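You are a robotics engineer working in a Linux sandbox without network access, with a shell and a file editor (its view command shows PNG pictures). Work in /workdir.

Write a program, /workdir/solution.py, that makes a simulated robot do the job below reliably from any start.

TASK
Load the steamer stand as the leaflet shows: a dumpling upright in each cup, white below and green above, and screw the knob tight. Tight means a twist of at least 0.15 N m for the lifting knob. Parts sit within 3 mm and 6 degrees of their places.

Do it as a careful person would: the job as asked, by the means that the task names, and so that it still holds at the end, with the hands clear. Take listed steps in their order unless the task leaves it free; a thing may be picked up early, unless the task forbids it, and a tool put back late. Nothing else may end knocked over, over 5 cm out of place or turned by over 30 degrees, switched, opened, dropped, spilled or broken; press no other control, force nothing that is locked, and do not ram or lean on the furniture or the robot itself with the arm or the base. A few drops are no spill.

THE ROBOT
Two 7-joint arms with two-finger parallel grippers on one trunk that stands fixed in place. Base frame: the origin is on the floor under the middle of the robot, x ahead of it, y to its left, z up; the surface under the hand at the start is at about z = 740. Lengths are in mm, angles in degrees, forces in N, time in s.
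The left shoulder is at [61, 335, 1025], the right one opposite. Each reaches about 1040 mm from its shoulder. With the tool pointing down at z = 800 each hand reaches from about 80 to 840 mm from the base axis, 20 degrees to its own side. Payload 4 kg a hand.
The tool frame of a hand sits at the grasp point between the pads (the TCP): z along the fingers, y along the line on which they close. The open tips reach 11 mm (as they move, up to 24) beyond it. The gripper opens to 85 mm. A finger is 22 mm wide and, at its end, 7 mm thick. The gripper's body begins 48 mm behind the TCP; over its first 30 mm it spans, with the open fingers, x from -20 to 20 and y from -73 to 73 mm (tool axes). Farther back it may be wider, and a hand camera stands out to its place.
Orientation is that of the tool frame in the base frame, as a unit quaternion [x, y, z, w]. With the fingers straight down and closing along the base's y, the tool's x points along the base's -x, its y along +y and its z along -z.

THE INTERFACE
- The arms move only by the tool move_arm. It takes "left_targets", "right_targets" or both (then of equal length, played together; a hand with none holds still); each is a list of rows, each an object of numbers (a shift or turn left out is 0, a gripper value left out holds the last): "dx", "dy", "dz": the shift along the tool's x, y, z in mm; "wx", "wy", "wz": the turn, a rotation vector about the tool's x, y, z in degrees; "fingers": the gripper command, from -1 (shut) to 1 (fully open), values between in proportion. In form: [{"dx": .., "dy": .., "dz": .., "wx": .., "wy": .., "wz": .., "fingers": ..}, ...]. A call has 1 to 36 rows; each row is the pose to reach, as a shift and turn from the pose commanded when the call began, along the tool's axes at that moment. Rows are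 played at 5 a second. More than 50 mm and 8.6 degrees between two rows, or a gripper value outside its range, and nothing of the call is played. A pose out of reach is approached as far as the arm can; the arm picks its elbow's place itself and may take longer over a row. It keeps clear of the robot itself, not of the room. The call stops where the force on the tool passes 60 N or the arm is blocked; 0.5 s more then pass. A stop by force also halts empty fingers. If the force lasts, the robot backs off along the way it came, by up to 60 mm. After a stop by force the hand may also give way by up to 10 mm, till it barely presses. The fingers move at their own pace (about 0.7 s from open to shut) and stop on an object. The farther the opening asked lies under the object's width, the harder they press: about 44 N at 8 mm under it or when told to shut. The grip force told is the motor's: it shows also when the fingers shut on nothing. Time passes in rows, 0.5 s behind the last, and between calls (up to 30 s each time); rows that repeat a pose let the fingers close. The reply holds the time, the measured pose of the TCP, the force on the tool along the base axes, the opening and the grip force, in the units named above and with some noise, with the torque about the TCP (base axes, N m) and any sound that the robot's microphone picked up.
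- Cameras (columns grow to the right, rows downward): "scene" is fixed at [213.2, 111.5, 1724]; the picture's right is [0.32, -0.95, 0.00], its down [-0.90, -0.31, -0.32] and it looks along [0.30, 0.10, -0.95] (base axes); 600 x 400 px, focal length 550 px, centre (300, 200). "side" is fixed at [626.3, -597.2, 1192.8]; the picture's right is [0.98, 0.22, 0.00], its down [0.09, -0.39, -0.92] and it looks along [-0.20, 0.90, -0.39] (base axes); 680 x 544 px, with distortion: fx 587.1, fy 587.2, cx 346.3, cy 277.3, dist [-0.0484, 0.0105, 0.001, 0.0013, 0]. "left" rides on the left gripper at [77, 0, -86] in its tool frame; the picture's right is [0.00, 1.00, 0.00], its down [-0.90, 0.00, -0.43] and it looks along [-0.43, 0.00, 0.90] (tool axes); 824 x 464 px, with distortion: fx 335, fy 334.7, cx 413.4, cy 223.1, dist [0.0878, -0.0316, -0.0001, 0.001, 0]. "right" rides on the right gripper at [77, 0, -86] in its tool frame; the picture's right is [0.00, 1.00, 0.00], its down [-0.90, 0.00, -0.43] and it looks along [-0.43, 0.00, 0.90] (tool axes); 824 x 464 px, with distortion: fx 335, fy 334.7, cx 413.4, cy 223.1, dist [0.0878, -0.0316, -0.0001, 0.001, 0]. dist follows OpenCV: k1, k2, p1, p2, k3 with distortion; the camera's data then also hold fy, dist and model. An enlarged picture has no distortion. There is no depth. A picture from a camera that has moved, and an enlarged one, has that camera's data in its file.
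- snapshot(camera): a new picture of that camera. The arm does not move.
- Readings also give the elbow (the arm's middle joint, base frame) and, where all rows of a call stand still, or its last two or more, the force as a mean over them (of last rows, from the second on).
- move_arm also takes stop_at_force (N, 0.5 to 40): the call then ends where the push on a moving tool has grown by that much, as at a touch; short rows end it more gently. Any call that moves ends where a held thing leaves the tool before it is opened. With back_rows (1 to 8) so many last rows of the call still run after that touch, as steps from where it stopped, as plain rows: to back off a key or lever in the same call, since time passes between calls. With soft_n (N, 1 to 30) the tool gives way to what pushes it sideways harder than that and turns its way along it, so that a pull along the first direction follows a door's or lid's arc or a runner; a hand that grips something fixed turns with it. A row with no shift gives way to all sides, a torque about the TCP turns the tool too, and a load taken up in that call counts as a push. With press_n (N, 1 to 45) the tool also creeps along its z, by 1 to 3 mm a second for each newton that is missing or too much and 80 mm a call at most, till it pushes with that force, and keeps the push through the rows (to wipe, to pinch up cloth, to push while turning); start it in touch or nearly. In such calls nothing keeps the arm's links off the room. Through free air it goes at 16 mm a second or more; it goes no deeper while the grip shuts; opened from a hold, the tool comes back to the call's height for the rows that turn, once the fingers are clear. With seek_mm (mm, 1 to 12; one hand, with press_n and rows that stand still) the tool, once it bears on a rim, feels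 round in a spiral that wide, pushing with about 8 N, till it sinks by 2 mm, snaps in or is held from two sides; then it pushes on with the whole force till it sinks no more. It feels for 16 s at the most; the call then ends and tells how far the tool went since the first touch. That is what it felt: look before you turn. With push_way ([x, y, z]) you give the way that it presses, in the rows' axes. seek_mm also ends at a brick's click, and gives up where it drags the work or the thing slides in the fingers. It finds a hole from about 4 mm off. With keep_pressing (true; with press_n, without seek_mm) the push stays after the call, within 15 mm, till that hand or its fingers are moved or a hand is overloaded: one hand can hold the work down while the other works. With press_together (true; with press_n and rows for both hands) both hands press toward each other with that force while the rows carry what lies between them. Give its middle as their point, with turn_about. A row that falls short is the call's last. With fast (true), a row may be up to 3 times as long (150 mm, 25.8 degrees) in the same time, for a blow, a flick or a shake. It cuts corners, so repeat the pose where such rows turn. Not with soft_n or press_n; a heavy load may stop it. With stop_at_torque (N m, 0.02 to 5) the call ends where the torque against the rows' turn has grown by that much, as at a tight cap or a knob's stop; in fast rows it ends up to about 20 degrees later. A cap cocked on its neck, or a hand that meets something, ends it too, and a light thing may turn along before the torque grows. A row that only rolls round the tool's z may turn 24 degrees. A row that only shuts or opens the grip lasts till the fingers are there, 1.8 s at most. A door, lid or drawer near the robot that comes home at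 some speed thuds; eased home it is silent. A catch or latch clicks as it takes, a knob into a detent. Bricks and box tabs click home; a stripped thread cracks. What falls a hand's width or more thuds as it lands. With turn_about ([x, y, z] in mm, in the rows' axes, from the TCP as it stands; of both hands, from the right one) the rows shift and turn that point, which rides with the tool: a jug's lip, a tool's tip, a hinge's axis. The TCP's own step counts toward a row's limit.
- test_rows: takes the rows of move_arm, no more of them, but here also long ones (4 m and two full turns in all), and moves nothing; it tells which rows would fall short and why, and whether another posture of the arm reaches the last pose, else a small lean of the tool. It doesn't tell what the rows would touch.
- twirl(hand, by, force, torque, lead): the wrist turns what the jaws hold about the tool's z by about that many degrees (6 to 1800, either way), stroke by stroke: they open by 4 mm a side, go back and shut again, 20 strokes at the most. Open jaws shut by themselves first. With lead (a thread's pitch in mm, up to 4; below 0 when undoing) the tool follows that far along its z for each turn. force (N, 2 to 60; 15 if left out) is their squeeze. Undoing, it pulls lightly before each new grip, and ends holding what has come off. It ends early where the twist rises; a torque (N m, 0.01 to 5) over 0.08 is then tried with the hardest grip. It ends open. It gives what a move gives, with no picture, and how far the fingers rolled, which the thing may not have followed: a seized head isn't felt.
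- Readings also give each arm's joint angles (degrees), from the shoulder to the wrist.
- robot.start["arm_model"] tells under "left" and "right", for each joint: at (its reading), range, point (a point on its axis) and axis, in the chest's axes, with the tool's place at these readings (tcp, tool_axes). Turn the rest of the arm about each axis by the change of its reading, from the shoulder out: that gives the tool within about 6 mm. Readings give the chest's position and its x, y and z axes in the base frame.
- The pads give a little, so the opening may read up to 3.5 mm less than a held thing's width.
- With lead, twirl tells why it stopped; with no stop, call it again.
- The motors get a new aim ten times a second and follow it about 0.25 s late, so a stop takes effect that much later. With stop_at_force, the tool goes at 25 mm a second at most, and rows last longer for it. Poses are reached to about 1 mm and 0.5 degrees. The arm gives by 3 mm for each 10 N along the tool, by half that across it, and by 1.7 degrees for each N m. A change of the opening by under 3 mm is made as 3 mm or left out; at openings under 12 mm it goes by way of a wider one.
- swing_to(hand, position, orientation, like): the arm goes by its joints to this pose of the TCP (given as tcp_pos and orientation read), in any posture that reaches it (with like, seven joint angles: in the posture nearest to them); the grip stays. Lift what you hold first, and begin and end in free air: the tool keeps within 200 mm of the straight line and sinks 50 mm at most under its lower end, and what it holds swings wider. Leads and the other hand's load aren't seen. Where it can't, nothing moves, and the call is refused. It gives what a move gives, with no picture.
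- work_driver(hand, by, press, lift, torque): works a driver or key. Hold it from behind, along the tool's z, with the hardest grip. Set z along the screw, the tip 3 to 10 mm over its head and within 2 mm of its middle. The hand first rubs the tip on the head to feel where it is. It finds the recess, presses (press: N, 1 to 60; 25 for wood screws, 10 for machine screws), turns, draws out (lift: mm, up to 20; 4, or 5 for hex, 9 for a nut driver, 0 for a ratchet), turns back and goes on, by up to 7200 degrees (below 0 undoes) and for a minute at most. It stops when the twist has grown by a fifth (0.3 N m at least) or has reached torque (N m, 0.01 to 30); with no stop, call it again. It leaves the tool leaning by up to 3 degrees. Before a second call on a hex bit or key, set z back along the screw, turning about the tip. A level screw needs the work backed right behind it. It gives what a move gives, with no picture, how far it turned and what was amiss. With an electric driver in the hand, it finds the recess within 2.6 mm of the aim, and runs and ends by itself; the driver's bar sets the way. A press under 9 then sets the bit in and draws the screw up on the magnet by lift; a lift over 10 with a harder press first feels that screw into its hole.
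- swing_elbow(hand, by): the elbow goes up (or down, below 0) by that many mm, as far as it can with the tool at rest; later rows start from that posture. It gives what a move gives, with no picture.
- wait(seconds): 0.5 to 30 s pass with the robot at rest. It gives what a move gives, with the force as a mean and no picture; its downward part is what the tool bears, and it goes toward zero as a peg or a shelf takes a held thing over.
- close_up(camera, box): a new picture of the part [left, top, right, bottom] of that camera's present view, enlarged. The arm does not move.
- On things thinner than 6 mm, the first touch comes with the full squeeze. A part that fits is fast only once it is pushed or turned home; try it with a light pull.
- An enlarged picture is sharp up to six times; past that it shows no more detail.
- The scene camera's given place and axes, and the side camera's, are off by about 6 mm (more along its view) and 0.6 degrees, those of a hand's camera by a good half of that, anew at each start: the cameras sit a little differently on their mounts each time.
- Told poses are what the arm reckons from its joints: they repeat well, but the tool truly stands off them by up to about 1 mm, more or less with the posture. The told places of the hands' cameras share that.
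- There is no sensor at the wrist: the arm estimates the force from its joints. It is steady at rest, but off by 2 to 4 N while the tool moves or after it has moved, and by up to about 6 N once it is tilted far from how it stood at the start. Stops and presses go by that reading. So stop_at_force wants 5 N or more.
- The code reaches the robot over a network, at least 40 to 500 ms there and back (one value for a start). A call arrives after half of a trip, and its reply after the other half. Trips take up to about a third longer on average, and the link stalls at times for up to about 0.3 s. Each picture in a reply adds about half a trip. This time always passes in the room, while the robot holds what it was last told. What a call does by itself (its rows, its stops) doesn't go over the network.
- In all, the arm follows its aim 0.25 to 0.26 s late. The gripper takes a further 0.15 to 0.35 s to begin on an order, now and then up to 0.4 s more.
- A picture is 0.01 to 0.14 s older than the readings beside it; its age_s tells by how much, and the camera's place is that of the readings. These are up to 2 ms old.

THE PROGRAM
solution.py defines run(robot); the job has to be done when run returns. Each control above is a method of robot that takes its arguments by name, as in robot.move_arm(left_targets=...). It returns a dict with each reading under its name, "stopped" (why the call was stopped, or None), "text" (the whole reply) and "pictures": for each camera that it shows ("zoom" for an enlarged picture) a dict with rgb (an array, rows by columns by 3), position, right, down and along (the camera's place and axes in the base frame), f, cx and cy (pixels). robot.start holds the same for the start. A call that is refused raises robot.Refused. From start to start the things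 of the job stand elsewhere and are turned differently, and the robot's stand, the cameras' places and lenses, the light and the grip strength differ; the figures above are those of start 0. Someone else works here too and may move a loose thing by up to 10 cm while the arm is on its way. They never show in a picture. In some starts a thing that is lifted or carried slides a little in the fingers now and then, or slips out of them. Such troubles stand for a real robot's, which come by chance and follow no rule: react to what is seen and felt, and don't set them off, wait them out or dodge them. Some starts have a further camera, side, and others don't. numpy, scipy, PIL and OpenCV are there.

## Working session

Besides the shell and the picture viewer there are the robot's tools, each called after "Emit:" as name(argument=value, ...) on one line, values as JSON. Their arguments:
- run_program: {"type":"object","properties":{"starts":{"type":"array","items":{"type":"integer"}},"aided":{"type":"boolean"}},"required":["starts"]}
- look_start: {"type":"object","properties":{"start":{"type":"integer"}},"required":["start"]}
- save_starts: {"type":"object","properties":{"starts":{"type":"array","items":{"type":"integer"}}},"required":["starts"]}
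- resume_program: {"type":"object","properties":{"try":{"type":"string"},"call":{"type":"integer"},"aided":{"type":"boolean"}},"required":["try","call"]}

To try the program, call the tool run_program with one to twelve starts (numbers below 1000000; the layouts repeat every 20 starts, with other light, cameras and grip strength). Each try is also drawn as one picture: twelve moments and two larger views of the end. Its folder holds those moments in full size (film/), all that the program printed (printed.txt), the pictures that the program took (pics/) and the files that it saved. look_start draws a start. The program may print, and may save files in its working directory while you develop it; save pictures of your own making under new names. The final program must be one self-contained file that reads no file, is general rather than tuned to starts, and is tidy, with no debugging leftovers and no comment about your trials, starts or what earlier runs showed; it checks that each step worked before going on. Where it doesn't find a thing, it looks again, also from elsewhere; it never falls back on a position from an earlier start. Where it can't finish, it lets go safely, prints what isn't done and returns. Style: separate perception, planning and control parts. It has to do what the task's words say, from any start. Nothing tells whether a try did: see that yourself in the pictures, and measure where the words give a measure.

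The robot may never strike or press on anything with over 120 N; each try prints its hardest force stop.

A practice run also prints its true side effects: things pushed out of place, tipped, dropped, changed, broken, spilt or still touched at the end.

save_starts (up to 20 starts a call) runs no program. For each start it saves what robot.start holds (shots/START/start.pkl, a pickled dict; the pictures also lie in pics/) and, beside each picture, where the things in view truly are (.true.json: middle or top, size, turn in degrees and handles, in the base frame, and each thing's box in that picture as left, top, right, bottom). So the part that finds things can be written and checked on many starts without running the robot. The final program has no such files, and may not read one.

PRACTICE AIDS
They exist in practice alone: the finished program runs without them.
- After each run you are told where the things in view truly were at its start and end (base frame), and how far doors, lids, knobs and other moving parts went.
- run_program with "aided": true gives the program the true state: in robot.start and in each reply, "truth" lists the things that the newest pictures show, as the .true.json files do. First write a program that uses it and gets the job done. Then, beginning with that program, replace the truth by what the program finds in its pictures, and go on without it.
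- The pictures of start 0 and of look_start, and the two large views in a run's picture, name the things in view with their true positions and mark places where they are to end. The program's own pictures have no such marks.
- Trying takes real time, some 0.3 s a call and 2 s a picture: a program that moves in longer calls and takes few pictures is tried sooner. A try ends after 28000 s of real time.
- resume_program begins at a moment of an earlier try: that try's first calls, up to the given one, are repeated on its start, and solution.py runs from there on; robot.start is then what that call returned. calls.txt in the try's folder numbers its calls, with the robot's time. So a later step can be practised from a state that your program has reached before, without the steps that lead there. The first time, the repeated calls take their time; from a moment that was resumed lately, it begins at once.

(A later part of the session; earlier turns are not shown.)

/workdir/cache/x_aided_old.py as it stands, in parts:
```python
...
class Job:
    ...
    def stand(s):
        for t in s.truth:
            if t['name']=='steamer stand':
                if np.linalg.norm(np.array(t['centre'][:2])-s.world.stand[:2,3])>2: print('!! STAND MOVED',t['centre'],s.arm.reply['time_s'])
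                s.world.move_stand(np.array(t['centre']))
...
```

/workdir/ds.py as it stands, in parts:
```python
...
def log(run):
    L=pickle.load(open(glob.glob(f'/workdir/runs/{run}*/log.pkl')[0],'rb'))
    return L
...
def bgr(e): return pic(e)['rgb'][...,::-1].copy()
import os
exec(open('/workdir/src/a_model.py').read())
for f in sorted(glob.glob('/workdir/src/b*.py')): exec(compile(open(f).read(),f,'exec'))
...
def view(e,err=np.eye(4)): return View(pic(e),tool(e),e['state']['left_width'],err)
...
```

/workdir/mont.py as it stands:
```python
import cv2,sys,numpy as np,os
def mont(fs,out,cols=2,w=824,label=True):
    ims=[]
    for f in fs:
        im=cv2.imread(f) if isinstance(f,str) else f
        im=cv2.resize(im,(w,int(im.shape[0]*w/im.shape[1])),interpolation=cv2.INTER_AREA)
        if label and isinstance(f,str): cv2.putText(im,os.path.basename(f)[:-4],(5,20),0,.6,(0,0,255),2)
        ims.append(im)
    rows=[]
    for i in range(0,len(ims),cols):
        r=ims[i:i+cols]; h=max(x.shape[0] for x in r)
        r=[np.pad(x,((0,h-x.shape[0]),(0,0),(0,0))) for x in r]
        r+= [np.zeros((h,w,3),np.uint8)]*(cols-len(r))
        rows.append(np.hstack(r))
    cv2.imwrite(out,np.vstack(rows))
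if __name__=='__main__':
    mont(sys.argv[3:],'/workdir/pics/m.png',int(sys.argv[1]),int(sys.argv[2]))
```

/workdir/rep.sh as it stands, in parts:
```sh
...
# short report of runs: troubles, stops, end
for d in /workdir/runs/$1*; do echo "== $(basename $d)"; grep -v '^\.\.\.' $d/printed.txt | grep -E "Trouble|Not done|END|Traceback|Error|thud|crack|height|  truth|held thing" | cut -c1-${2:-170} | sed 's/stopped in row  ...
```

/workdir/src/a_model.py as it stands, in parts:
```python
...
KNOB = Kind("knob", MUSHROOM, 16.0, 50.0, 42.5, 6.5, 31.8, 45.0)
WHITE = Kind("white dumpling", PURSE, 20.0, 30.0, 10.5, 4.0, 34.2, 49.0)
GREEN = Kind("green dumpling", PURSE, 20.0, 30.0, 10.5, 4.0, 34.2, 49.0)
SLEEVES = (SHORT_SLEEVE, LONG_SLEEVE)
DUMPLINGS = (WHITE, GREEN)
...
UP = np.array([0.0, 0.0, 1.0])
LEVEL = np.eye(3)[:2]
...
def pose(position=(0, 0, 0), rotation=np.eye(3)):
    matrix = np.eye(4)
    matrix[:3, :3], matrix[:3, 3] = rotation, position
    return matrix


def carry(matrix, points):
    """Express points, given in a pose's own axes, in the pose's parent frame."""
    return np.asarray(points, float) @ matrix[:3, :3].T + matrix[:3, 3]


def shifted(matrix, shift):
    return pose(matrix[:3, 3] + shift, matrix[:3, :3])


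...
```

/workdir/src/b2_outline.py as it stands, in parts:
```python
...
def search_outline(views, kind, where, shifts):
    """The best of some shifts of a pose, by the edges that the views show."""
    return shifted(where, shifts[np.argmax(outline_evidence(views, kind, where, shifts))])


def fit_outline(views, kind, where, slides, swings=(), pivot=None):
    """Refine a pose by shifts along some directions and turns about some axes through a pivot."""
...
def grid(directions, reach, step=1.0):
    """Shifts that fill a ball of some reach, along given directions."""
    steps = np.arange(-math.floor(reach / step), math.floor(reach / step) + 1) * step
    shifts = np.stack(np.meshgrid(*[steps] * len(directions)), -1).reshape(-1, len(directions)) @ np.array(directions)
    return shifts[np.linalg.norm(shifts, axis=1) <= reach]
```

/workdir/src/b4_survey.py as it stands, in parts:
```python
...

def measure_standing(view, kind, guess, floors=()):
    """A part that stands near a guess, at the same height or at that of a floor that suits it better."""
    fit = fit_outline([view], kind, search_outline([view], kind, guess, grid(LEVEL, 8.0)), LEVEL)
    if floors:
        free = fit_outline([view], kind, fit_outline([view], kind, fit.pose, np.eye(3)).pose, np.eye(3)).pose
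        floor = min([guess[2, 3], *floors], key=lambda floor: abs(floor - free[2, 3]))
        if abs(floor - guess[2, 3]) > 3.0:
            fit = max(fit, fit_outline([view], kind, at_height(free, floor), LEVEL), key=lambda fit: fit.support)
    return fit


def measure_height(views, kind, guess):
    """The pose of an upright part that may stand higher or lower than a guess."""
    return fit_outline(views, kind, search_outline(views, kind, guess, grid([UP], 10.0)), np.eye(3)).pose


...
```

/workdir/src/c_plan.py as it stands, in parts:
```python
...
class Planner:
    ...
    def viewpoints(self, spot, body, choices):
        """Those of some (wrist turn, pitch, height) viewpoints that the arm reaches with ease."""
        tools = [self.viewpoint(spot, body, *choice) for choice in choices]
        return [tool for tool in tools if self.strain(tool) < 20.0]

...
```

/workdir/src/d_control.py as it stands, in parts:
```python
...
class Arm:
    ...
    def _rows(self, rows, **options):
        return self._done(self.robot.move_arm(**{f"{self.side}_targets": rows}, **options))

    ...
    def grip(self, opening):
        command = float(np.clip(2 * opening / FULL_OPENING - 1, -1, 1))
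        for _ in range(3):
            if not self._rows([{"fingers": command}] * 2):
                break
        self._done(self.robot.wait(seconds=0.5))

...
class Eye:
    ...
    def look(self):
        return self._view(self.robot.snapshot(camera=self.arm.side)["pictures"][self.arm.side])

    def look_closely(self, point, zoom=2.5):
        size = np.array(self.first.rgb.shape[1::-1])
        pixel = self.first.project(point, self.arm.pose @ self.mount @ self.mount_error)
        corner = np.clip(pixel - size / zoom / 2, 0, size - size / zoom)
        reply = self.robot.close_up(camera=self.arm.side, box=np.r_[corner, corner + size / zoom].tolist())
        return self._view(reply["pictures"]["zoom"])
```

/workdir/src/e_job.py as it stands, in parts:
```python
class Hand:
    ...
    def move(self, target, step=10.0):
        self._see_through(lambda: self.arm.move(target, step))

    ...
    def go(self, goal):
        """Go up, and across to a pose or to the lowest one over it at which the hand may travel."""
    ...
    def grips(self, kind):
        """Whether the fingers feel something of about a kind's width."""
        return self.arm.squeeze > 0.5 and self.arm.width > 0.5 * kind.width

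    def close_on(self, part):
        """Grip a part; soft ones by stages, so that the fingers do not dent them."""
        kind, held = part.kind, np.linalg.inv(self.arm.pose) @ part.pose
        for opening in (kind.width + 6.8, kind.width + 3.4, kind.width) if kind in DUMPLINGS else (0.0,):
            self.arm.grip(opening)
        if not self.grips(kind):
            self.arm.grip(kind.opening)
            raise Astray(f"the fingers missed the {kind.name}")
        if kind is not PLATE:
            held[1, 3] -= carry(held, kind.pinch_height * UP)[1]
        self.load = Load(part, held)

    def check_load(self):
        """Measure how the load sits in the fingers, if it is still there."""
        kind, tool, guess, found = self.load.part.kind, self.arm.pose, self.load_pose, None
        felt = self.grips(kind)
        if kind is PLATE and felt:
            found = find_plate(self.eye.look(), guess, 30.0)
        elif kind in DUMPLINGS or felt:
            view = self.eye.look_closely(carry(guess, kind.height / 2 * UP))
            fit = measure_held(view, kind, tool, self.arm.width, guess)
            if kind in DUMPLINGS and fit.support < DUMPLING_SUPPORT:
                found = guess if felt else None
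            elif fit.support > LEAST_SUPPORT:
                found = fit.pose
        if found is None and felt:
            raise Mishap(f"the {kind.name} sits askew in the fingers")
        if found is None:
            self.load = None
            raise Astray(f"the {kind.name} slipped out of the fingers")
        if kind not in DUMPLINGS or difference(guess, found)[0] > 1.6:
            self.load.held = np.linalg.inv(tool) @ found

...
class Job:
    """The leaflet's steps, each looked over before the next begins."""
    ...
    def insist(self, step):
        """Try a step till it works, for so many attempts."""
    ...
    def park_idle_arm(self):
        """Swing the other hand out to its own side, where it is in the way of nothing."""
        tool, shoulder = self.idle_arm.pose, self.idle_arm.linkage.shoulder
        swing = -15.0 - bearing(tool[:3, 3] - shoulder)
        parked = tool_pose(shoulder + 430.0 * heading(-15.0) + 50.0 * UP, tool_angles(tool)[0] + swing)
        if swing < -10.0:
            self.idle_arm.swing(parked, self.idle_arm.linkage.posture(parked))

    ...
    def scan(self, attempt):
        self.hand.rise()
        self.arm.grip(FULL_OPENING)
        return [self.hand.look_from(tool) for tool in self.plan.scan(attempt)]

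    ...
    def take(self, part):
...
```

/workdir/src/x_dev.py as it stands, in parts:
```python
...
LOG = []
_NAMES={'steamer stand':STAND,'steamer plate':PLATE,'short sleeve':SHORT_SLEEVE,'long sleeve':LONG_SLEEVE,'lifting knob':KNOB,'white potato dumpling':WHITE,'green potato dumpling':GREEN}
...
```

View /workdir/pics/m.png

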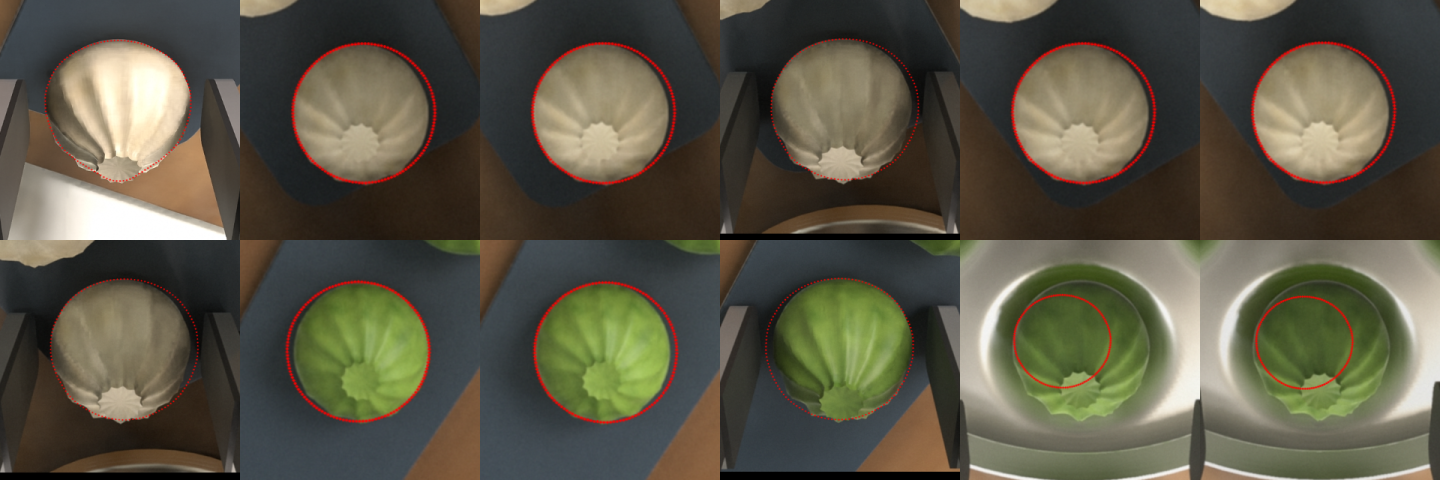

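```bash
cd /workdir && python - <<'E'
p='src/b4_survey.py'; s=open(p).read()
a=s.index('def measure_standing'); b=s.index('def measure_height')
s=s[:a]+'''def slid_to(view, kind, where, floor):
    """A pose that looks the same in a view but stands at another height."""
    ray = carry(where, kind.height / 2 * UP) - view.position
    return shifted(where, ray * (floor - where[2, 3]) / ray[2])


def measure_standing(view, kind, guess, floors=()):
    """A part that stands near a guess, at the same height or at that of a floor that suits it clearly better."""
    starts = [guess] + [slid_to(view, kind, guess, floor) for floor in floors if abs(floor - guess[2, 3]) > 3.0]
    fits = [fit_outline([view], kind, search_outline([view], kind, start, grid(LEVEL, 8.0)), LEVEL) for start in starts]
    return max(fits, key=lambda fit: fit.support + 0.08 * (fit is fits[0]))


'''+s[b:]
open(p,'w').write(s)
p='src/a_model.py'; s=open(p).read()
s=s.replace("10.5, 4.0, 34.2, 49.0)","10.5, 4.0, 36.2, 49.0)")
open(p,'w').write(s)
p='src/d_control.py'; s=open(p).read()
s=s.replace('''            if not self._rows([{"fingers": command}] * 2):
                break''','''            if not self._rows([{"fingers": command}] * 2) or abs(self.width - opening) < 3.0:
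                break''')
open(p,'w').write(s)
p='src/e_job.py'; s=open(p).read()
s=s.replace('''        if not self.grips(kind):
            self.arm.grip(kind.opening)''','''        if kind not in DUMPLINGS and not self.grips(kind):
            self.arm.grip(kind.opening)''')
s=s.replace('''found = guess if felt else None''','''found = guess if felt or fit.support > 0.3 else None''')
open(p,'w').write(s)
E
./build.sh && cat >> solution.py <<'E'

def _exp(s):
    s.park_idle_arm(); s.insist(s.survey)
    w=s.world; rng=np.random.default_rng(int(abs(w.stand.pose[0,3])*1000)%100000)
    parts=[p for p in w.loose if p.kind in (KNOB,*SLEEVES)]
    for k in DUMPLINGS: parts+=[p for p in w.loose if p.kind is k][:3]
    w.place_for=lambda kind: w.stand.pose[:3,3]+[0,0,110]
    rng.shuffle(parts)
    for p in parts:
        try:
            s.take(p)
            T=s.arm.pose; u=rng.random()
            if u<0.3: s.hand.move(shifted(T,-UP*rng.uniform(20,80))); how='low'
            elif u<0.5: how='top'
            else:
                d=(w.stand.pose[:3,3]-T[:3,3])*[1,1,0]*rng.uniform(.15,.8); how='moving'
            if how=='moving':
                c=np.linalg.inv(T)@shifted(T,d); n=max(int(np.linalg.norm(d)/20),4); rows=[dict(dx=c[0,3]*i/n,dy=c[1,3]*i/n,dz=c[2,3]*i/n) for i in range(1,n+1)]
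                for r in rows[-4:]: r['fingers']=2*p.kind.opening/85-1
                s.arm._rows(rows)
            s.hand.load=None; s.arm.grip(p.kind.opening); s.arm.robot.wait(seconds=1.5); w.loose.remove(p)
            s.eye.look()
            print('DROP',p.kind.name,how,np.round(s.arm.pose[:3,3]),[(t['centre'],t['tilt']) for t in SPY.truth if _NAMES.get(t['name']) is p.kind and np.linalg.norm(np.array(t['centre'][:2])-s.arm.pose[:2,3])<(60 if p.kind in DUMPLINGS else 600)])
        except Mishap as m:
            print('Trouble',m); s.hand.load=None
    s.scan(0); T={}
    for e in LOG[-6:]: T.update({(t['name'],tuple(t['centre'])):t for t in e['truth'] if t['name'] in _NAMES})
    s.scan(1)
    for t in T.values():
        if t['tilt']>8:
            print('LYING',t['name'],t['centre'],t['tilt'],t['yaw'])
            for tool in s.plan.viewpoints(np.array(t['centre']),s.hand.body,((60,10,110),(-60,10,110))):
                try: s.hand.go(tool); s.eye.look_closely(np.array(t['centre']))
                except Mishap as m: print('Trouble',m)
Job.run=_exp
for n in ('measure_standing','find_plate','take_stock'): globals()[n]=globals()[n].__closure__[1].cell_contents
E
python -c "
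import solution as s; print(s.measure_standing, s.find_plate)"
```

```text
1627 solution.py
<function measure_standing at 0x7fc773a63f60> <function find_plate at 0x7fc773a632e0>
```

Emit:
run_program(starts=[1,2,3,4,6,7,8,11], aided=true)

```text
start 1: the program ran to its end; ended at 509 s after 233 calls; force stops 0; side effects: st knob on the floor; picture: runs/025_start1/film.png
truly, at the start (base frame, mm): steamer stand middle [502.0, 265.0, 793.0], turned -92.0 degrees; short sleeve middle [352.0, 309.0, 758.0], turned -83.0 degrees; steamer plate middle [443.0, 500.0, 751.0], turned -87.0 degrees; white potato dumpling middle [584.0, 539.0, 763.0], turned -90.0 degrees; white potato dumpling middle [584.0, 483.0, 763.0], turned -53.0 degrees; white potato dumpling middle [584.0, 427.0, 763.0], turned -16.0 degrees; white potato dumpling middle [584.0, 371.0, 763.0], turned 21.0 degrees; long sleeve middle [359.0, 252.0, 765.0], turned -83.0 degrees; steamer plate middle [422.0, 54.0, 751.0], turned -86.0 degrees; green potato dumpling middle [584.0, 159.0, 763.0], turned -90.0 degrees; green potato dumpling middle [584.0, 103.0, 763.0], turned -53.0 degrees; green potato dumpling middle [584.0, 47.0, 763.0], turned -16.0 degrees; green potato dumpling middle [584.0, -9.0, 763.0], turned 21.0 degrees; lifting knob middle [366.0, 194.0, 773.0], turned -83.0 degrees; carrying handle middle [410.0, -541.0, 786.0], turned -90.0 degrees; tiffin carrier middle [545.0, -520.0, 827.0], turned -90.0 degrees
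truly, at the end (base frame, mm): steamer stand middle [502.0, 265.0, 793.0], turned -92.0 degrees; short sleeve middle [395.0, 301.0, 750.0], turned -83.0 degrees; steamer plate middle [443.0, 500.0, 751.0], turned -87.0 degrees; white potato dumpling middle [584.0, 539.0, 763.0], turned -90.0 degrees; white potato dumpling middle [586.0, 483.0, 763.0], turned -50.0 degrees; white potato dumpling middle [584.0, 427.0, 763.0], turned -16.0 degrees; white potato dumpling middle [576.0, 362.0, 763.0], turned 14.0 degrees; long sleeve middle [415.0, 259.0, 750.0], turned -83.0 degrees; steamer plate middle [422.0, 54.0, 751.0], turned -86.0 degrees; green potato dumpling middle [584.0, 159.0, 763.0], turned -90.0 degrees; green potato dumpling middle [588.0, 109.0, 763.0], turned -50.0 degrees; green potato dumpling middle [527.0, 66.0, 755.0], turned -102.0 degrees; green potato dumpling middle [584.0, -9.0, 763.0], turned 16.0 degrees; lifting knob middle [809.0, 81.0, 13.0], turned -61.0 degrees; green dumpling board middle [584.0, 75.0, 744.0], turned -90.0 degrees; steamer stand leaflet middle [749.0, 289.0, 873.0], turned -89.0 degrees
                                                                                                                                                                                                                                                                                                                                                                                                                                                                                                                                                                                                                                                                                                                                                                                                                                                                                                                                                                                                                                                                                                                                                                                                                                                                                         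                                                                                                                                                                                                                                                                                                                                                                                                                                                                                                                                                                                                                                                                                                                                                                                                                                                                                                                                                                                                                                                                                                                                                                                                                                                                                                         .

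start 2: the program ran to its end; ended at 537 s after 242 calls; force stops 0; side effects: none; picture: runs/025_start2/film.png
truly, at the start (base frame, mm): steamer stand middle [443.0, 217.0, 793.0], turned -90.0 degrees; short sleeve middle [281.0, 288.0, 758.0], turned -80.0 degrees; steamer plate middle [311.0, 441.0, 751.0], turned -86.0 degrees; white potato dumpling middle [464.0, 494.0, 763.0], turned -89.0 degrees; white potato dumpling middle [465.0, 438.0, 763.0], turned -52.0 degrees; white potato dumpling middle [466.0, 382.0, 763.0], turned -15.0 degrees; white potato dumpling middle [466.0, 326.0, 763.0], turned 22.0 degrees; long sleeve middle [291.0, 231.0, 765.0], turned -80.0 degrees; steamer plate middle [312.0, 21.0, 751.0], turned -96.0 degrees; green potato dumpling middle [469.0, 82.0, 763.0], turned -90.0 degrees; green potato dumpling middle [469.0, 26.0, 763.0], turned -53.0 degrees; green potato dumpling middle [469.0, -30.0, 763.0], turned -16.0 degrees; green potato dumpling middle [469.0, -86.0, 763.0], turned 21.0 degrees; lifting knob middle [301.0, 174.0, 773.0], turned -80.0 degrees; green dumpling board middle [469.0, -2.0, 744.0], turned -90.0 degrees; white dumpling board middle [465.0, 410.0, 744.0], turned -89.0 degrees
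truly, at the end (base frame, mm): steamer stand middle [443.0, 217.0, 793.0], turned -90.0 degrees; short sleeve middle [281.0, 288.0, 758.0], turned -93.0 degrees; steamer plate middle [311.0, 441.0, 751.0], turned -86.0 degrees; white potato dumpling middle [355.0, 267.0, 755.0], turned 9.0 degrees; white potato dumpling middle [469.0, 410.0, 763.0], turned -38.0 degrees; white potato dumpling middle [470.0, 357.0, 763.0], turned -15.0 degrees; white potato dumpling middle [450.0, 293.0, 760.0], turned 32.0 degrees; long sleeve middle [344.0, 203.0, 750.0], turned 85.0 degrees; steamer plate middle [312.0, 21.0, 751.0], turned -96.0 degrees; green potato dumpling middle [468.0, 99.0, 763.0], turned -97.0 degrees; green potato dumpling middle [475.0, 2.0, 762.0], turned -84.0 degrees; green potato dumpling middle [412.0, 23.0, 755.0], turned -156.0 degrees; green potato dumpling middle [322.0, 126.0, 755.0], turned 107.0 degrees; lifting knob middle [314.0, 175.0, 773.0], turned -67.0 degrees; peg board middle [291.0, 231.0, 750.0], turned -80.0 degrees; green dumpling board middle [469.0, -2.0, 744.0], turned -90.0 degrees
                                                                                                                                                                                                                                                                                                                                                                                                                                                                                                                                                                                                                                                                                                                                                                                                                                                                                                                                                                                                                                                                                                                                                                                                                                                                                                       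                                                                                                                                                                                                                                                                                                                                                                                                                                                                                                                                                                                                                                                                                                                                                                                                                                                                                                                                                                                                                                                                                                                                                                                                                                                                                           .

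start 3: the program ran to its end; ended at 425 s after 227 calls; force stops 0; side effects: none; picture: runs/025_start3/film.png
truly, at the start (base frame, mm): steamer stand middle [506.0, 166.0, 793.0], turned -92.0 degrees; short sleeve middle [298.0, 219.0, 758.0], turned -77.0 degrees; steamer plate middle [351.0, 404.0, 751.0], turned -90.0 degrees; white potato dumpling middle [532.0, 453.0, 763.0], turned -86.0 degrees; white potato dumpling middle [536.0, 397.0, 763.0], turned -49.0 degrees; white potato dumpling middle [540.0, 341.0, 763.0], turned -12.0 degrees; white potato dumpling middle [544.0, 285.0, 763.0], turned 25.0 degrees; long sleeve middle [310.0, 163.0, 765.0], turned -77.0 degrees; steamer plate middle [370.0, -68.0, 751.0], turned -95.0 degrees; green potato dumpling middle [540.0, 56.0, 763.0], turned -92.0 degrees; green potato dumpling middle [538.0, 0.0, 763.0], turned -55.0 degrees; green potato dumpling middle [536.0, -55.0, 763.0], turned -18.0 degrees; green potato dumpling middle [535.0, -111.0, 763.0], turned 19.0 degrees; lifting knob middle [323.0, 106.0, 773.0], turned -77.0 degrees; white dumpling board middle [538.0, 369.0, 744.0], turned -86.0 degrees; green dumpling board middle [537.0, -28.0, 744.0], turned -92.0 degrees
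truly, at the end (base frame, mm): steamer stand middle [507.0, 166.0, 793.0], turned -92.0 degrees; short sleeve middle [315.0, 214.0, 758.0], turned -84.0 degrees; steamer plate middle [351.0, 404.0, 751.0], turned -90.0 degrees; white potato dumpling middle [532.0, 453.0, 763.0], turned -86.0 degrees; white potato dumpling middle [333.0, 290.0, 755.0], turned 101.0 degrees; white potato dumpling middle [543.0, 347.0, 763.0], turned -16.0 degrees; white potato dumpling middle [550.0, 291.0, 763.0], turned 38.0 degrees; long sleeve middle [397.0, 195.0, 750.0], turned -14.0 degrees; steamer plate middle [370.0, -68.0, 751.0], turned -95.0 degrees; green potato dumpling middle [540.0, 56.0, 763.0], turned -92.0 degrees; green potato dumpling middle [539.0, 1.0, 763.0], turned -53.0 degrees; green potato dumpling middle [537.0, -55.0, 763.0], turned -12.0 degrees; green potato dumpling middle [535.0, -111.0, 763.0], turned 21.0 degrees; lifting knob middle [440.0, 164.0, 757.0], turned -97.0 degrees; peg board middle [310.0, 163.0, 750.0], turned -77.0 degrees; green dumpling board middle [537.0, -28.0, 744.0], turned -92.0 degrees
                                                                                                                                                                                                                                                                                                                                                                                                                                                                                                                                                                                                                                                                                                                                                                                                                                                                                                                                                                                                                                                                                                                                                                                                                                                                                                  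                                                                                                                                                                                                                                                                                                                                                                                                                                                                                                                                                                                                                                                                                                                                                                                                                                                                                                                                                                                                                                                                                                                                                                                                                                                                                                .

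start 4: the program ran to its end; ended at 421 s after 225 calls; force stops 0; side effects: none; picture: runs/025_start4/film.png
truly, at the start (base frame, mm): steamer stand middle [535.0, 165.0, 793.0], turned -90.0 degrees; short sleeve middle [361.0, 158.0, 758.0], turned -95.0 degrees; steamer plate middle [411.0, 391.0, 751.0], turned -103.0 degrees; white potato dumpling middle [573.0, 470.0, 763.0], turned -90.0 degrees; white potato dumpling middle [573.0, 414.0, 763.0], turned -53.0 degrees; white potato dumpling middle [572.0, 358.0, 763.0], turned -16.0 degrees; white potato dumpling middle [572.0, 302.0, 763.0], turned 21.0 degrees; long sleeve middle [356.0, 100.0, 765.0], turned -95.0 degrees; steamer plate middle [400.0, -91.0, 751.0], turned -90.0 degrees; green potato dumpling middle [585.0, 17.0, 763.0], turned -99.0 degrees; green potato dumpling middle [577.0, -38.0, 763.0], turned -62.0 degrees; green potato dumpling middle [568.0, -94.0, 763.0], turned -25.0 degrees; green potato dumpling middle [559.0, -149.0, 763.0], turned 12.0 degrees; lifting knob middle [350.0, 43.0, 773.0], turned -95.0 degrees; peg board middle [356.0, 100.0, 750.0], turned -95.0 degrees; green dumpling board middle [572.0, -66.0, 744.0], turned -99.0 degrees
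truly, at the end (base frame, mm): steamer stand middle [535.0, 165.0, 793.0], turned -90.0 degrees; short sleeve middle [359.0, 159.0, 758.0], turned -65.0 degrees; steamer plate middle [411.0, 391.0, 751.0], turned -103.0 degrees; white potato dumpling middle [576.0, 472.0, 763.0], turned -88.0 degrees; white potato dumpling middle [575.0, 416.0, 763.0], turned -50.0 degrees; white potato dumpling middle [573.0, 358.0, 763.0], turned -12.0 degrees; white potato dumpling middle [572.0, 302.0, 763.0], turned 21.0 degrees; long sleeve middle [438.0, 157.0, 750.0], turned -12.0 degrees; steamer plate middle [400.0, -91.0, 751.0], turned -90.0 degrees; green potato dumpling middle [582.0, 37.0, 763.0], turned -103.0 degrees; green potato dumpling middle [552.0, 76.0, 755.0], turned -62.0 degrees; green potato dumpling middle [568.0, -94.0, 763.0], turned -25.0 degrees; green potato dumpling middle [562.0, -150.0, 763.0], turned 10.0 degrees; lifting knob middle [407.0, 5.0, 753.0], turned 104.0 degrees; peg board middle [355.0, 101.0, 750.0], turned -95.0 degrees; green dumpling board middle [572.0, -66.0, 744.0], turned -99.0 degrees
                                                                                                                                                                                                                                                                                                                                                                                                                                                                                                                                                                                                                                                                                                                                                                                                                                                                                                                                                                                                                                                                                                                                                                                                                                                                                                 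                                                                                                                                                                                                                                                                                                                                                                                                                                                                                                                                                                                                                                                                                                                                                                                                                                                                                                                                                                                                                                                                                                                                                                                                                                                                                                 .

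start 6: the program ran to its end; ended at 454 s after 225 calls; force stops 0; side effects: none; picture: runs/025_start6/film.png
truly, at the start (base frame, mm): steamer stand middle [488.0, 165.0, 793.0], turned -91.0 degrees; short sleeve middle [380.0, 225.0, 758.0], turned -91.0 degrees; steamer plate middle [369.0, 398.0, 751.0], turned -94.0 degrees; white potato dumpling middle [518.0, 472.0, 763.0], turned -90.0 degrees; white potato dumpling middle [518.0, 416.0, 763.0], turned -53.0 degrees; white potato dumpling middle [519.0, 360.0, 763.0], turned -16.0 degrees; white potato dumpling middle [519.0, 304.0, 763.0], turned 21.0 degrees; long sleeve middle [379.0, 167.0, 765.0], turned -91.0 degrees; steamer plate middle [395.0, -56.0, 751.0], turned -91.0 degrees; green potato dumpling middle [534.0, 59.0, 763.0], turned -90.0 degrees; green potato dumpling middle [534.0, 3.0, 763.0], turned -53.0 degrees; green potato dumpling middle [534.0, -53.0, 763.0], turned -16.0 degrees; green potato dumpling middle [534.0, -109.0, 763.0], turned 21.0 degrees; lifting knob middle [378.0, 109.0, 773.0], turned -91.0 degrees; white dumpling board middle [518.0, 388.0, 744.0], turned -90.0 degrees; green dumpling board middle [534.0, -25.0, 744.0], turned -90.0 degrees
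truly, at the end (base frame, mm): steamer stand middle [488.0, 165.0, 793.0], turned -91.0 degrees; short sleeve middle [409.0, 209.0, 757.0], turned -97.0 degrees; steamer plate middle [368.0, 398.0, 751.0], turned -94.0 degrees; white potato dumpling middle [435.0, 324.0, 755.0], turned -7.0 degrees; white potato dumpling middle [566.0, 421.0, 755.0], turned -47.0 degrees; white potato dumpling middle [500.0, 336.0, 763.0], turned 23.0 degrees; white potato dumpling middle [519.0, 303.0, 763.0], turned 22.0 degrees; long sleeve middle [423.0, 194.0, 750.0], turned -26.0 degrees; steamer plate middle [395.0, -56.0, 751.0], turned -91.0 degrees; green potato dumpling middle [538.0, 61.0, 763.0], turned -90.0 degrees; green potato dumpling middle [534.0, 3.0, 763.0], turned -53.0 degrees; green potato dumpling middle [535.0, -84.0, 763.0], turned -15.0 degrees; green potato dumpling middle [450.0, 33.0, 755.0], turned -163.0 degrees; lifting knob middle [378.0, 108.0, 773.0], turned -96.0 degrees; green dumpling board middle [534.0, -25.0, 744.0], turned -90.0 degrees; peg board middle [379.0, 167.0, 750.0], turned -91.0 degrees
                                                                                                                                                                                                                                                                                                                                                                                                                                                                                                                                                                                                                                                                                                                                                                                                                                                                                                                                                                                                                                                                                                                                                                                                                                                                                                    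                                                                                                                                                                                                                                                                                                                                                                                                                                                                                                                                                                                                                                                                                                                                                                                                                                                                                                                                                                                                                                                                                                                                                                                                                                                                                              .

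start 7: the program ran to its end; ended at 454 s after 232 calls; force stops 0; side effects: none; picture: runs/025_start7/film.png
truly, at the start (base frame, mm): steamer stand middle [565.0, 265.0, 793.0], turned -92.0 degrees; short sleeve middle [383.0, 314.0, 758.0], turned -84.0 degrees; steamer plate middle [416.0, 451.0, 751.0], turned -92.0 degrees; white potato dumpling middle [583.0, 560.0, 763.0], turned -93.0 degrees; white potato dumpling middle [580.0, 504.0, 763.0], turned -56.0 degrees; white potato dumpling middle [577.0, 448.0, 763.0], turned -19.0 degrees; white potato dumpling middle [574.0, 392.0, 763.0], turned 18.0 degrees; long sleeve middle [389.0, 256.0, 765.0], turned -84.0 degrees; steamer plate middle [430.0, 47.0, 751.0], turned -89.0 degrees; green potato dumpling middle [587.0, 133.0, 763.0], turned -94.0 degrees; green potato dumpling middle [583.0, 77.0, 763.0], turned -57.0 degrees; green potato dumpling middle [579.0, 21.0, 763.0], turned -20.0 degrees; green potato dumpling middle [574.0, -35.0, 763.0], turned 17.0 degrees; lifting knob middle [396.0, 198.0, 773.0], turned -84.0 degrees; three well tin middle [410.0, -165.0, 764.0], turned -90.0 degrees; green dumpling board middle [581.0, 49.0, 744.0], turned -94.0 degrees
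truly, at the end (base frame, mm): steamer stand middle [565.0, 265.0, 793.0], turned -92.0 degrees; short sleeve middle [383.0, 309.0, 758.0], turned -105.0 degrees; steamer plate middle [416.0, 451.0, 751.0], turned -92.0 degrees; white potato dumpling middle [583.0, 560.0, 763.0], turned -93.0 degrees; white potato dumpling middle [596.0, 496.0, 763.0], turned -56.0 degrees; white potato dumpling middle [577.0, 448.0, 763.0], turned -12.0 degrees; white potato dumpling middle [570.0, 346.0, 755.0], turned 6.0 degrees; long sleeve middle [388.0, 252.0, 765.0], turned -66.0 degrees; steamer plate middle [430.0, 47.0, 751.0], turned -89.0 degrees; green potato dumpling middle [622.0, 214.0, 755.0], turned 61.0 degrees; green potato dumpling middle [583.0, 77.0, 763.0], turned -58.0 degrees; green potato dumpling middle [523.0, 95.0, 756.0], turned -104.0 degrees; green potato dumpling middle [569.0, -17.0, 763.0], turned 20.0 degrees; lifting knob middle [442.0, 218.0, 753.0], turned -82.0 degrees; peg board middle [388.0, 252.0, 750.0], turned -85.0 degrees; green dumpling board middle [581.0, 49.0, 744.0], turned -95.0 degrees
                                                                                                                                                                                                                                                                                                                                                                                                                                                                                                                                                                                                                                                                                                                                                                                                                                                                                                                                                                                                                                                                                                                                                                                                                                                                                                    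                                                                                                                                                                                                                                                                                                                                                                                                                                                                                                                                                                                                                                                                                                                                                                                                                                                                                                                                                                                                                                                                                                                                                                                                                                                                                              .

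start 8: the program ran to its end; ended at 404 s after 219 calls; force stops 0; side effects: none; picture: runs/025_start8/film.png
truly, at the start (base frame, mm): steamer stand middle [535.0, 165.0, 793.0], turned -90.0 degrees; short sleeve middle [363.0, 228.0, 758.0], turned -63.0 degrees; steamer plate middle [428.0, 367.0, 751.0], turned -90.0 degrees; white potato dumpling middle [573.0, 443.0, 763.0], turned -88.0 degrees; white potato dumpling middle [575.0, 387.0, 763.0], turned -51.0 degrees; white potato dumpling middle [577.0, 331.0, 763.0], turned -14.0 degrees; white potato dumpling middle [579.0, 275.0, 763.0], turned 23.0 degrees; long sleeve middle [389.0, 176.0, 765.0], turned -63.0 degrees; steamer plate middle [425.0, -47.0, 751.0], turned -83.0 degrees; green potato dumpling middle [571.0, 10.0, 763.0], turned -88.0 degrees; green potato dumpling middle [573.0, -46.0, 763.0], turned -51.0 degrees; green potato dumpling middle [575.0, -102.0, 763.0], turned -14.0 degrees; green potato dumpling middle [577.0, -158.0, 763.0], turned 23.0 degrees; lifting knob middle [415.0, 124.0, 773.0], turned -63.0 degrees; green dumpling board middle [574.0, -74.0, 744.0], turned -88.0 degrees; white dumpling board middle [576.0, 359.0, 744.0], turned -88.0 degrees
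truly, at the end (base frame, mm): 
                                                                                                                                                                                                                                                                                                                                                                                                                                                                                                                                                                                                                                                                                                                                                                                                                                                                                                                                                                                                                                                                                                                                                                                                                                                                                                                                                                                                                                                                                                                                                                                                                                                                                                                                                                                                                                                                                                                                                                                                                                                                                                                                                                                                                                                                                                                                                                                                                                                           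                                                                                                                                       .

start 11: the program ran to its end; ended at 375 s after 215 calls; force stops 0; side effects: none; picture: runs/025_start11/film.png
truly, at the start (base frame, mm): steamer stand middle [535.0, 165.0, 793.0], turned -90.0 degrees; short sleeve middle [415.0, 230.0, 758.0], turned -90.0 degrees; steamer plate middle [418.0, 405.0, 751.0], turned -96.0 degrees; white potato dumpling middle [583.0, 455.0, 763.0], turned -90.0 degrees; white potato dumpling middle [583.0, 399.0, 763.0], turned -53.0 degrees; white potato dumpling middle [583.0, 343.0, 763.0], turned -16.0 degrees; white potato dumpling middle [582.0, 287.0, 763.0], turned 21.0 degrees; long sleeve middle [415.0, 172.0, 765.0], turned -90.0 degrees; steamer plate middle [447.0, -75.0, 751.0], turned -99.0 degrees; green potato dumpling middle [604.0, 20.0, 763.0], turned -91.0 degrees; green potato dumpling middle [603.0, -36.0, 763.0], turned -54.0 degrees; green potato dumpling middle [602.0, -92.0, 763.0], turned -17.0 degrees; green potato dumpling middle [602.0, -148.0, 763.0], turned 20.0 degrees; lifting knob middle [415.0, 114.0, 773.0], turned -90.0 degrees; green dumpling board middle [603.0, -64.0, 744.0], turned -91.0 degrees; quartered tin middle [575.0, -275.0, 764.0], turned -90.0 degrees
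truly, at the end (base frame, mm): steamer stand middle [535.0, 165.0, 793.0], turned -90.0 degrees; short sleeve middle [432.0, 222.0, 758.0], turned -89.0 degrees; steamer plate middle [418.0, 405.0, 751.0], turned -96.0 degrees; white potato dumpling middle [583.0, 455.0, 763.0], turned -90.0 degrees; white potato dumpling middle [583.0, 399.0, 763.0], turned -53.0 degrees; white potato dumpling middle [583.0, 343.0, 763.0], turned -15.0 degrees; white potato dumpling middle [593.0, 281.0, 763.0], turned 2.0 degrees; long sleeve middle [460.0, 165.0, 755.0], turned -108.0 degrees; steamer plate middle [447.0, -75.0, 751.0], turned -99.0 degrees; green potato dumpling middle [614.0, 21.0, 763.0], turned -94.0 degrees; green potato dumpling middle [604.0, -36.0, 763.0], turned -52.0 degrees; green potato dumpling middle [438.0, 30.0, 755.0], turned -47.0 degrees; green potato dumpling middle [598.0, -152.0, 763.0], turned 23.0 degrees; lifting knob middle [426.0, 140.0, 761.0], turned -82.0 degrees; peg board middle [415.0, 173.0, 750.0], turned -90.0 degrees; green dumpling board middle [603.0, -64.0, 744.0], turned -91.0 degrees
                                                                                                                                                                                                                                                                                                                                                                                                                                                                                                                                                                                                                                                                                                                                                                                                                                                                                                                                                                                                                                                                                                                                                                                                                                                                                                 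                                                                                                                                                                                                                                                                                                                                                                                                                                                                                                                                                                                                                                                                                                                                                                                                                                                                                                                                                                                                                                                                                                                                                                                                                                                                                                 .
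```

```bash
cd /workdir; for d in runs/025_*; do echo == $d; grep -E "LYING|Trouble|Traceback|Error" $d/printed.txt | cut -c1-120; done; cat runs/025_*/printed.txt | grep -c "held thing"; cat runs/025_*/printed.txt | grep "held .* dumpling" | awk '{print $5,$6,$7}' | tr '\n' ';' | cut -c1-1500
```

```text
== runs/025_start1
LYING short sleeve [395.0, 301.0, 750.0] 90 -83.0
LYING long sleeve [415.0, 259.0, 750.0] 90 -83.0
LYING green potato dumpling [527.0, 66.0, 755.0] 138 -102.0
LYING lifting knob [809.0, 81.0, 13.0] 79 -61.0
== runs/025_start11
Trouble the white dumpling slipped out of the fingers
Trouble the white dumpling slipped out of the fingers
LYING long sleeve [460.0, 165.0, 755.0] 72 -108.0
LYING lifting knob [426.0, 140.0, 761.0] 79 -82.0
== runs/025_start2
LYING white potato dumpling [355.0, 267.0, 755.0] 138 9.0
LYING white potato dumpling [450.0, 293.0, 760.0] 38 32.0
LYING long sleeve [344.0, 203.0, 750.0] 90 85.0
LYING green potato dumpling [475.0, 2.0, 762.0] 137 -84.0
LYING green potato dumpling [412.0, 23.0, 755.0] 138 -156.0
LYING green potato dumpling [322.0, 126.0, 755.0] 138 107.0
== runs/025_start3
LYING white potato dumpling [333.0, 290.0, 755.0] 126 101.0
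LYING long sleeve [397.0, 195.0, 750.0] 90 -14.0
LYING lifting knob [440.0, 164.0, 757.0] 96 -97.0
== runs/025_start4
LYING long sleeve [438.0, 157.0, 750.0] 90 -12.0
LYING lifting knob [407.0, 5.0, 753.0] 79 104.0
== runs/025_start6
Trouble the green dumpling is not where it was
LYING short sleeve [409.0, 209.0, 757.0] 33 -97.0
LYING white potato dumpling [435.0, 324.0, 755.0] 124 -7.0
LYING white potato dumpling [566.0, 421.0, 755.0] 123 -47.0
LYING long sleeve [423.0, 194.0, 750.0] 90 -26.0
LYING green potato dumpling [450.0, 33.0, 755.0] 138 -163.0
== runs/025_start7
LYING green potato dumpling [622.0, 214.0, 755.0] 138 61.0
LYING green potato dumpling [523.0, 95.0, 756.0] 125 -104.0
LYING lifting knob [442.0, 218.0, 753.0] 80 -82.0
== runs/025_start8
8
s=0.75 w=36.7 f=1.9;s=0.70 w=36.4 f=1.6;s=0.65 w=36.7 f=0.7;s=0.70 w=36.4 f=0.8;s=0.69 w=36.7 f=1.5;s=0.68 w=36.7 f=1.1;s=0.70 w=36.7 f=0.9;s=0.74 w=36.8 f=0.8;s=0.61 w=34.8 f=1.8;s=0.71 w=36.4 f=0.1;s=0.05 w=36.4 f=0.1;s=0.68 w=36.4 f=1.2;s=0.59 w=36.8 f=1.2;s=0.42 w=37.6 f=0.0;s=0.12 w=37.6 f=0.0;s=0.66 w=36.5 f=1.1;s=0.73 w=36.5 f=1.2;s=0.76 w=36.8 f=1.1;s=0.76 w=36.8 f=0.8;s=0.74 w=36.8 f=0.7;s=0.69 w=36.8 f=0.7;s=0.77 w=37.1 f=0.0;s=0.73 w=37.1 f=0.8;s=0.67 w=36.9 f=0.9;s=0.70 w=36.5 f=0.9;s=0.80 w=36.5 f=0.5;s=0.78 w=36.9 f=1.3;s=0.65 w=36.5 f=0.9;s=0.82 w=35.5 f=2.4;s=0.74 w=36.8 f=1.3;s=0.74 w=36.4 f=1.1;s=0.76 w=36.4 f=0.4;s=0.60 w=36.8 f=0.7;s=0.63 w=36.4 f=1.2;s=0.72 w=36.8 f=1.6;s=0.63 w=36.8 f=0.4;s=0.73 w=36.8 f=1.2;s=0.69 w=35.2 f=1.9;s=0.65 w=36.5 f=0.6;s=0.65 w=36.8 f=1.3;s=0.65 w=36.5 f=1.6;s=0.78 w=36.6 f=1.1;s=0.77 w=36.3 f=0.8;s=0.67 w=34.8 f=2.3;s=0.60 w=35.1 f=1.6;s=0.59 w=36.3 f=2.0;s=0.74 w=36.6 f=0.9;s=0.61 w=36.8 f=0.2;s=0.65 w=36.1 f=1.8;s=0.62 w=37.3 f=1.0;s=0.63 w=36.3 f=0.6;s=0.75 w=36.3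 f=1.0;s=0.68 w=36.3 f=1.2;s=0.65 w=36.8 f=0.7;
```

```bash
cd /workdir && grep -v '^ *\.$' runs/025_start11/printed.txt | sed 's/stopped in row/row/; s/(left hand): the held thing left the tool[^|]*/LEFT /' | cut -c1-180 | head -30; grep -h "held thing" runs/025_*/printed.txt | sed 's/stopped in row/row/; s/(left hand): the held thing left the tool[^|]*/LEFT /' | cut -c1-150
```

```text
     calib 5 [ 0.6 -1.8  4.7] table 740.4 res 0.38
     #40 held green dumpling s=0.74 w=36.8 f=0.8 slid [0. 0. 0.] 0.0 err [ 0.1 -0.3  1.4] tilt 0.0/0
DROP green dumpling low [603. -37. 838.] [([604.0, 20.0, 763.0], 0), ([603.0, -36.0, 763.0], 0), ([602.0, -92.0, 763.0], 0)]
     #60 held green dumpling s=0.61 w=34.8 f=1.8 slid [0.5 0.  0.1] 0.0 err [-0.6 -1.1  1.6] tilt 0.4/0
DROP green dumpling moving [560.  67. 898.] []
   #78 t=148.8 move_arm stop: row 1 LEFT | None | tcp [582.2, 342.3, 785.2] w 36.4 f 0.1 F [0.6, -0.2, -0.7]
     #79 held white dumpling s=0.71 w=36.4 f=0.1 slid [-1.  0.  0.] 0.0 err [-1.2 -1.3  0.6] tilt 0.0/0
     #81 held white dumpling s=0.05 w=36.4 f=0.1 slid [ 6.5 -0.   0. ] 0.0 err [  2.1   5.3 122.8] tilt 0.0/0
Trouble the white dumpling slipped out of the fingers
     #91 held long sleeve s=0.77 w=20.0 f=34.7 slid [-0.1  0.2  0.4] 0.3 err [-0.7  0.2  0.2] tilt 0.2/0
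   #92 t=173.1 move_arm stop: None | thud | tcp [441.9, 171.1, 912.9] w 30.8 f 0.1 F [-1.1, -0.9, -1.2]
DROP long sleeve moving [442. 171. 913.] [([460.0, 163.0, 754.0], 74)]
     #106 held knob s=0.84 w=31.6 f=34.6 slid [ 0.2 -0.  -0.3] 0.2 err [-0.3 -0.2  1.4] tilt 0.2/0
DROP knob low [415. 114. 859.] [([425.0, 141.0, 761.0], 79)]
     #126 held white dumpling s=0.68 w=36.4 f=1.2 slid [0. 0. 0.] 0.0 err [-0.5 -0.   0.5] tilt 0.0/0
DROP white dumpling moving [570. 256. 899.] [([593.0, 281.0, 763.0], 0)]
     #145 held green dumpling s=0.59 w=36.8 f=1.2 slid [0. 0. 0.] 0.0 err [-0.3  0.   0.8] tilt 0.0/0
DROP green dumpling low [ 598. -147.  842.] [([598.0, -152.0, 763.0], 0)]
   #165 t=282.5 move_arm stop: row 1 LEFT | None | tcp [582.8, 398.6, 786.5] w 37.6 f 0.0 F [-0.1, 0.4, -1.7]
     #166 held white dumpling s=0.42 w=37.6 f=0.0 slid [ 7.5  0.  -0. ] 0.0 err [3.6 6.1 9. ] tilt 0.3/0
     #168 held white dumpling s=0.12 w=37.6 f=0.0 slid [-7. -0.  0.] 0.0 err [ -3.7  -6.4 122.3] tilt 0.3/0
Trouble the white dumpling slipped out of the fingers
     #178 held short sleeve s=0.75 w=20.0 f=34.6 slid [-0.   0.2  0. ] 0.3 err [-0.1 -0.6  0.5] tilt 0.1/0
   #179 t=305.9 move_arm stop: None | thud | tcp [487.6, 190.5, 903.4] w 30.8 f 0.1 F [0.1, -0.5, -1.3]
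DROP short sleeve moving [487. 191. 903.] [([432.0, 222.0, 758.0], 0)]
LYING long sleeve [460.0, 165.0, 755.0] 72 -108.0
LYING lifting knob [426.0, 140.0, 761.0] 79 -82.0
END 215 374.4 tight False rolled 0 elbow 368.0 0 wall 510.0 cpu 19
   #169 t=349.4 move_arm stop: row 1 LEFT | None | tcp [588.0, 108.5, 784.1] w 36.7 f 1.1 F [-1.1, -1.6, -0.3]
   #78 t=148.8 move_arm stop: row 1 LEFT | None | tcp [582.2, 342.3, 785.2] w 36.4 f 0.1 F [0.6, -0.2, -0.7]
   #165 t=282.5 move_arm stop: row 1 LEFT | None | tcp [582.8, 398.6, 786.5] w 37.6 f 0.0 F [-0.1, 0.4, -1.7]
   #164 t=334.7 move_arm stop: row 1 LEFT | None | tcp [465.2, 438.2, 784.3] w 36.8 f 0.7 F [-1.4, 0.4, -1.2]
   #184 t=370.0 move_arm stop: row 2 LEFT | None | tcp [471.3, 24.0, 776.6] w 36.8 f 0.1 F [-0.2, 0.8, 2.3]
   #186 t=372.1 move_arm stop: row 1 LEFT | None | tcp [471.3, 24.0, 784.8] w 37.1 f 0.0 F [-0.1, 1.1, 0.6]
   #74 t=153.6 move_arm stop: row 1 LEFT | None | tcp [573.1, 415.3, 785.0] w 36.4 f 1.1 F [0.5, 2.4, -1.2]
   #152 t=287.7 move_arm stop: row 1 LEFT | None | tcp [572.4, 12.1, 784.7] w 36.3 f 1.0 F [-0.7, 1.6, -0.5]
```

```bash
cd /workdir && cat > t30.py <<'E'
from ds import *
from mont import mont
ims=[]
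for r in ['025_start%d'%s for s in (1,2,3,4,6,7,11)]:
    L=log(r); E=[e for e in L if e['tag'].startswith('_exp') and 'fy' not in e['pic'] or e['tag'].startswith('_exp') and e['pic']['f']>400]
    for e in E[::2]:
        im=bgr(e); h,w=im.shape[:2]; im=im[h//2-150:h//2+150,w//2-170:w//2+170].copy(); cv2.putText(im,f"{r[9:]}:{e['call']}",(4,18),0,.6,(0,0,255),2); ims.append(im)
print(len(ims)); mont(ims,'pics/m.png',7,225)
E
python t30.py
```

```text
25
```

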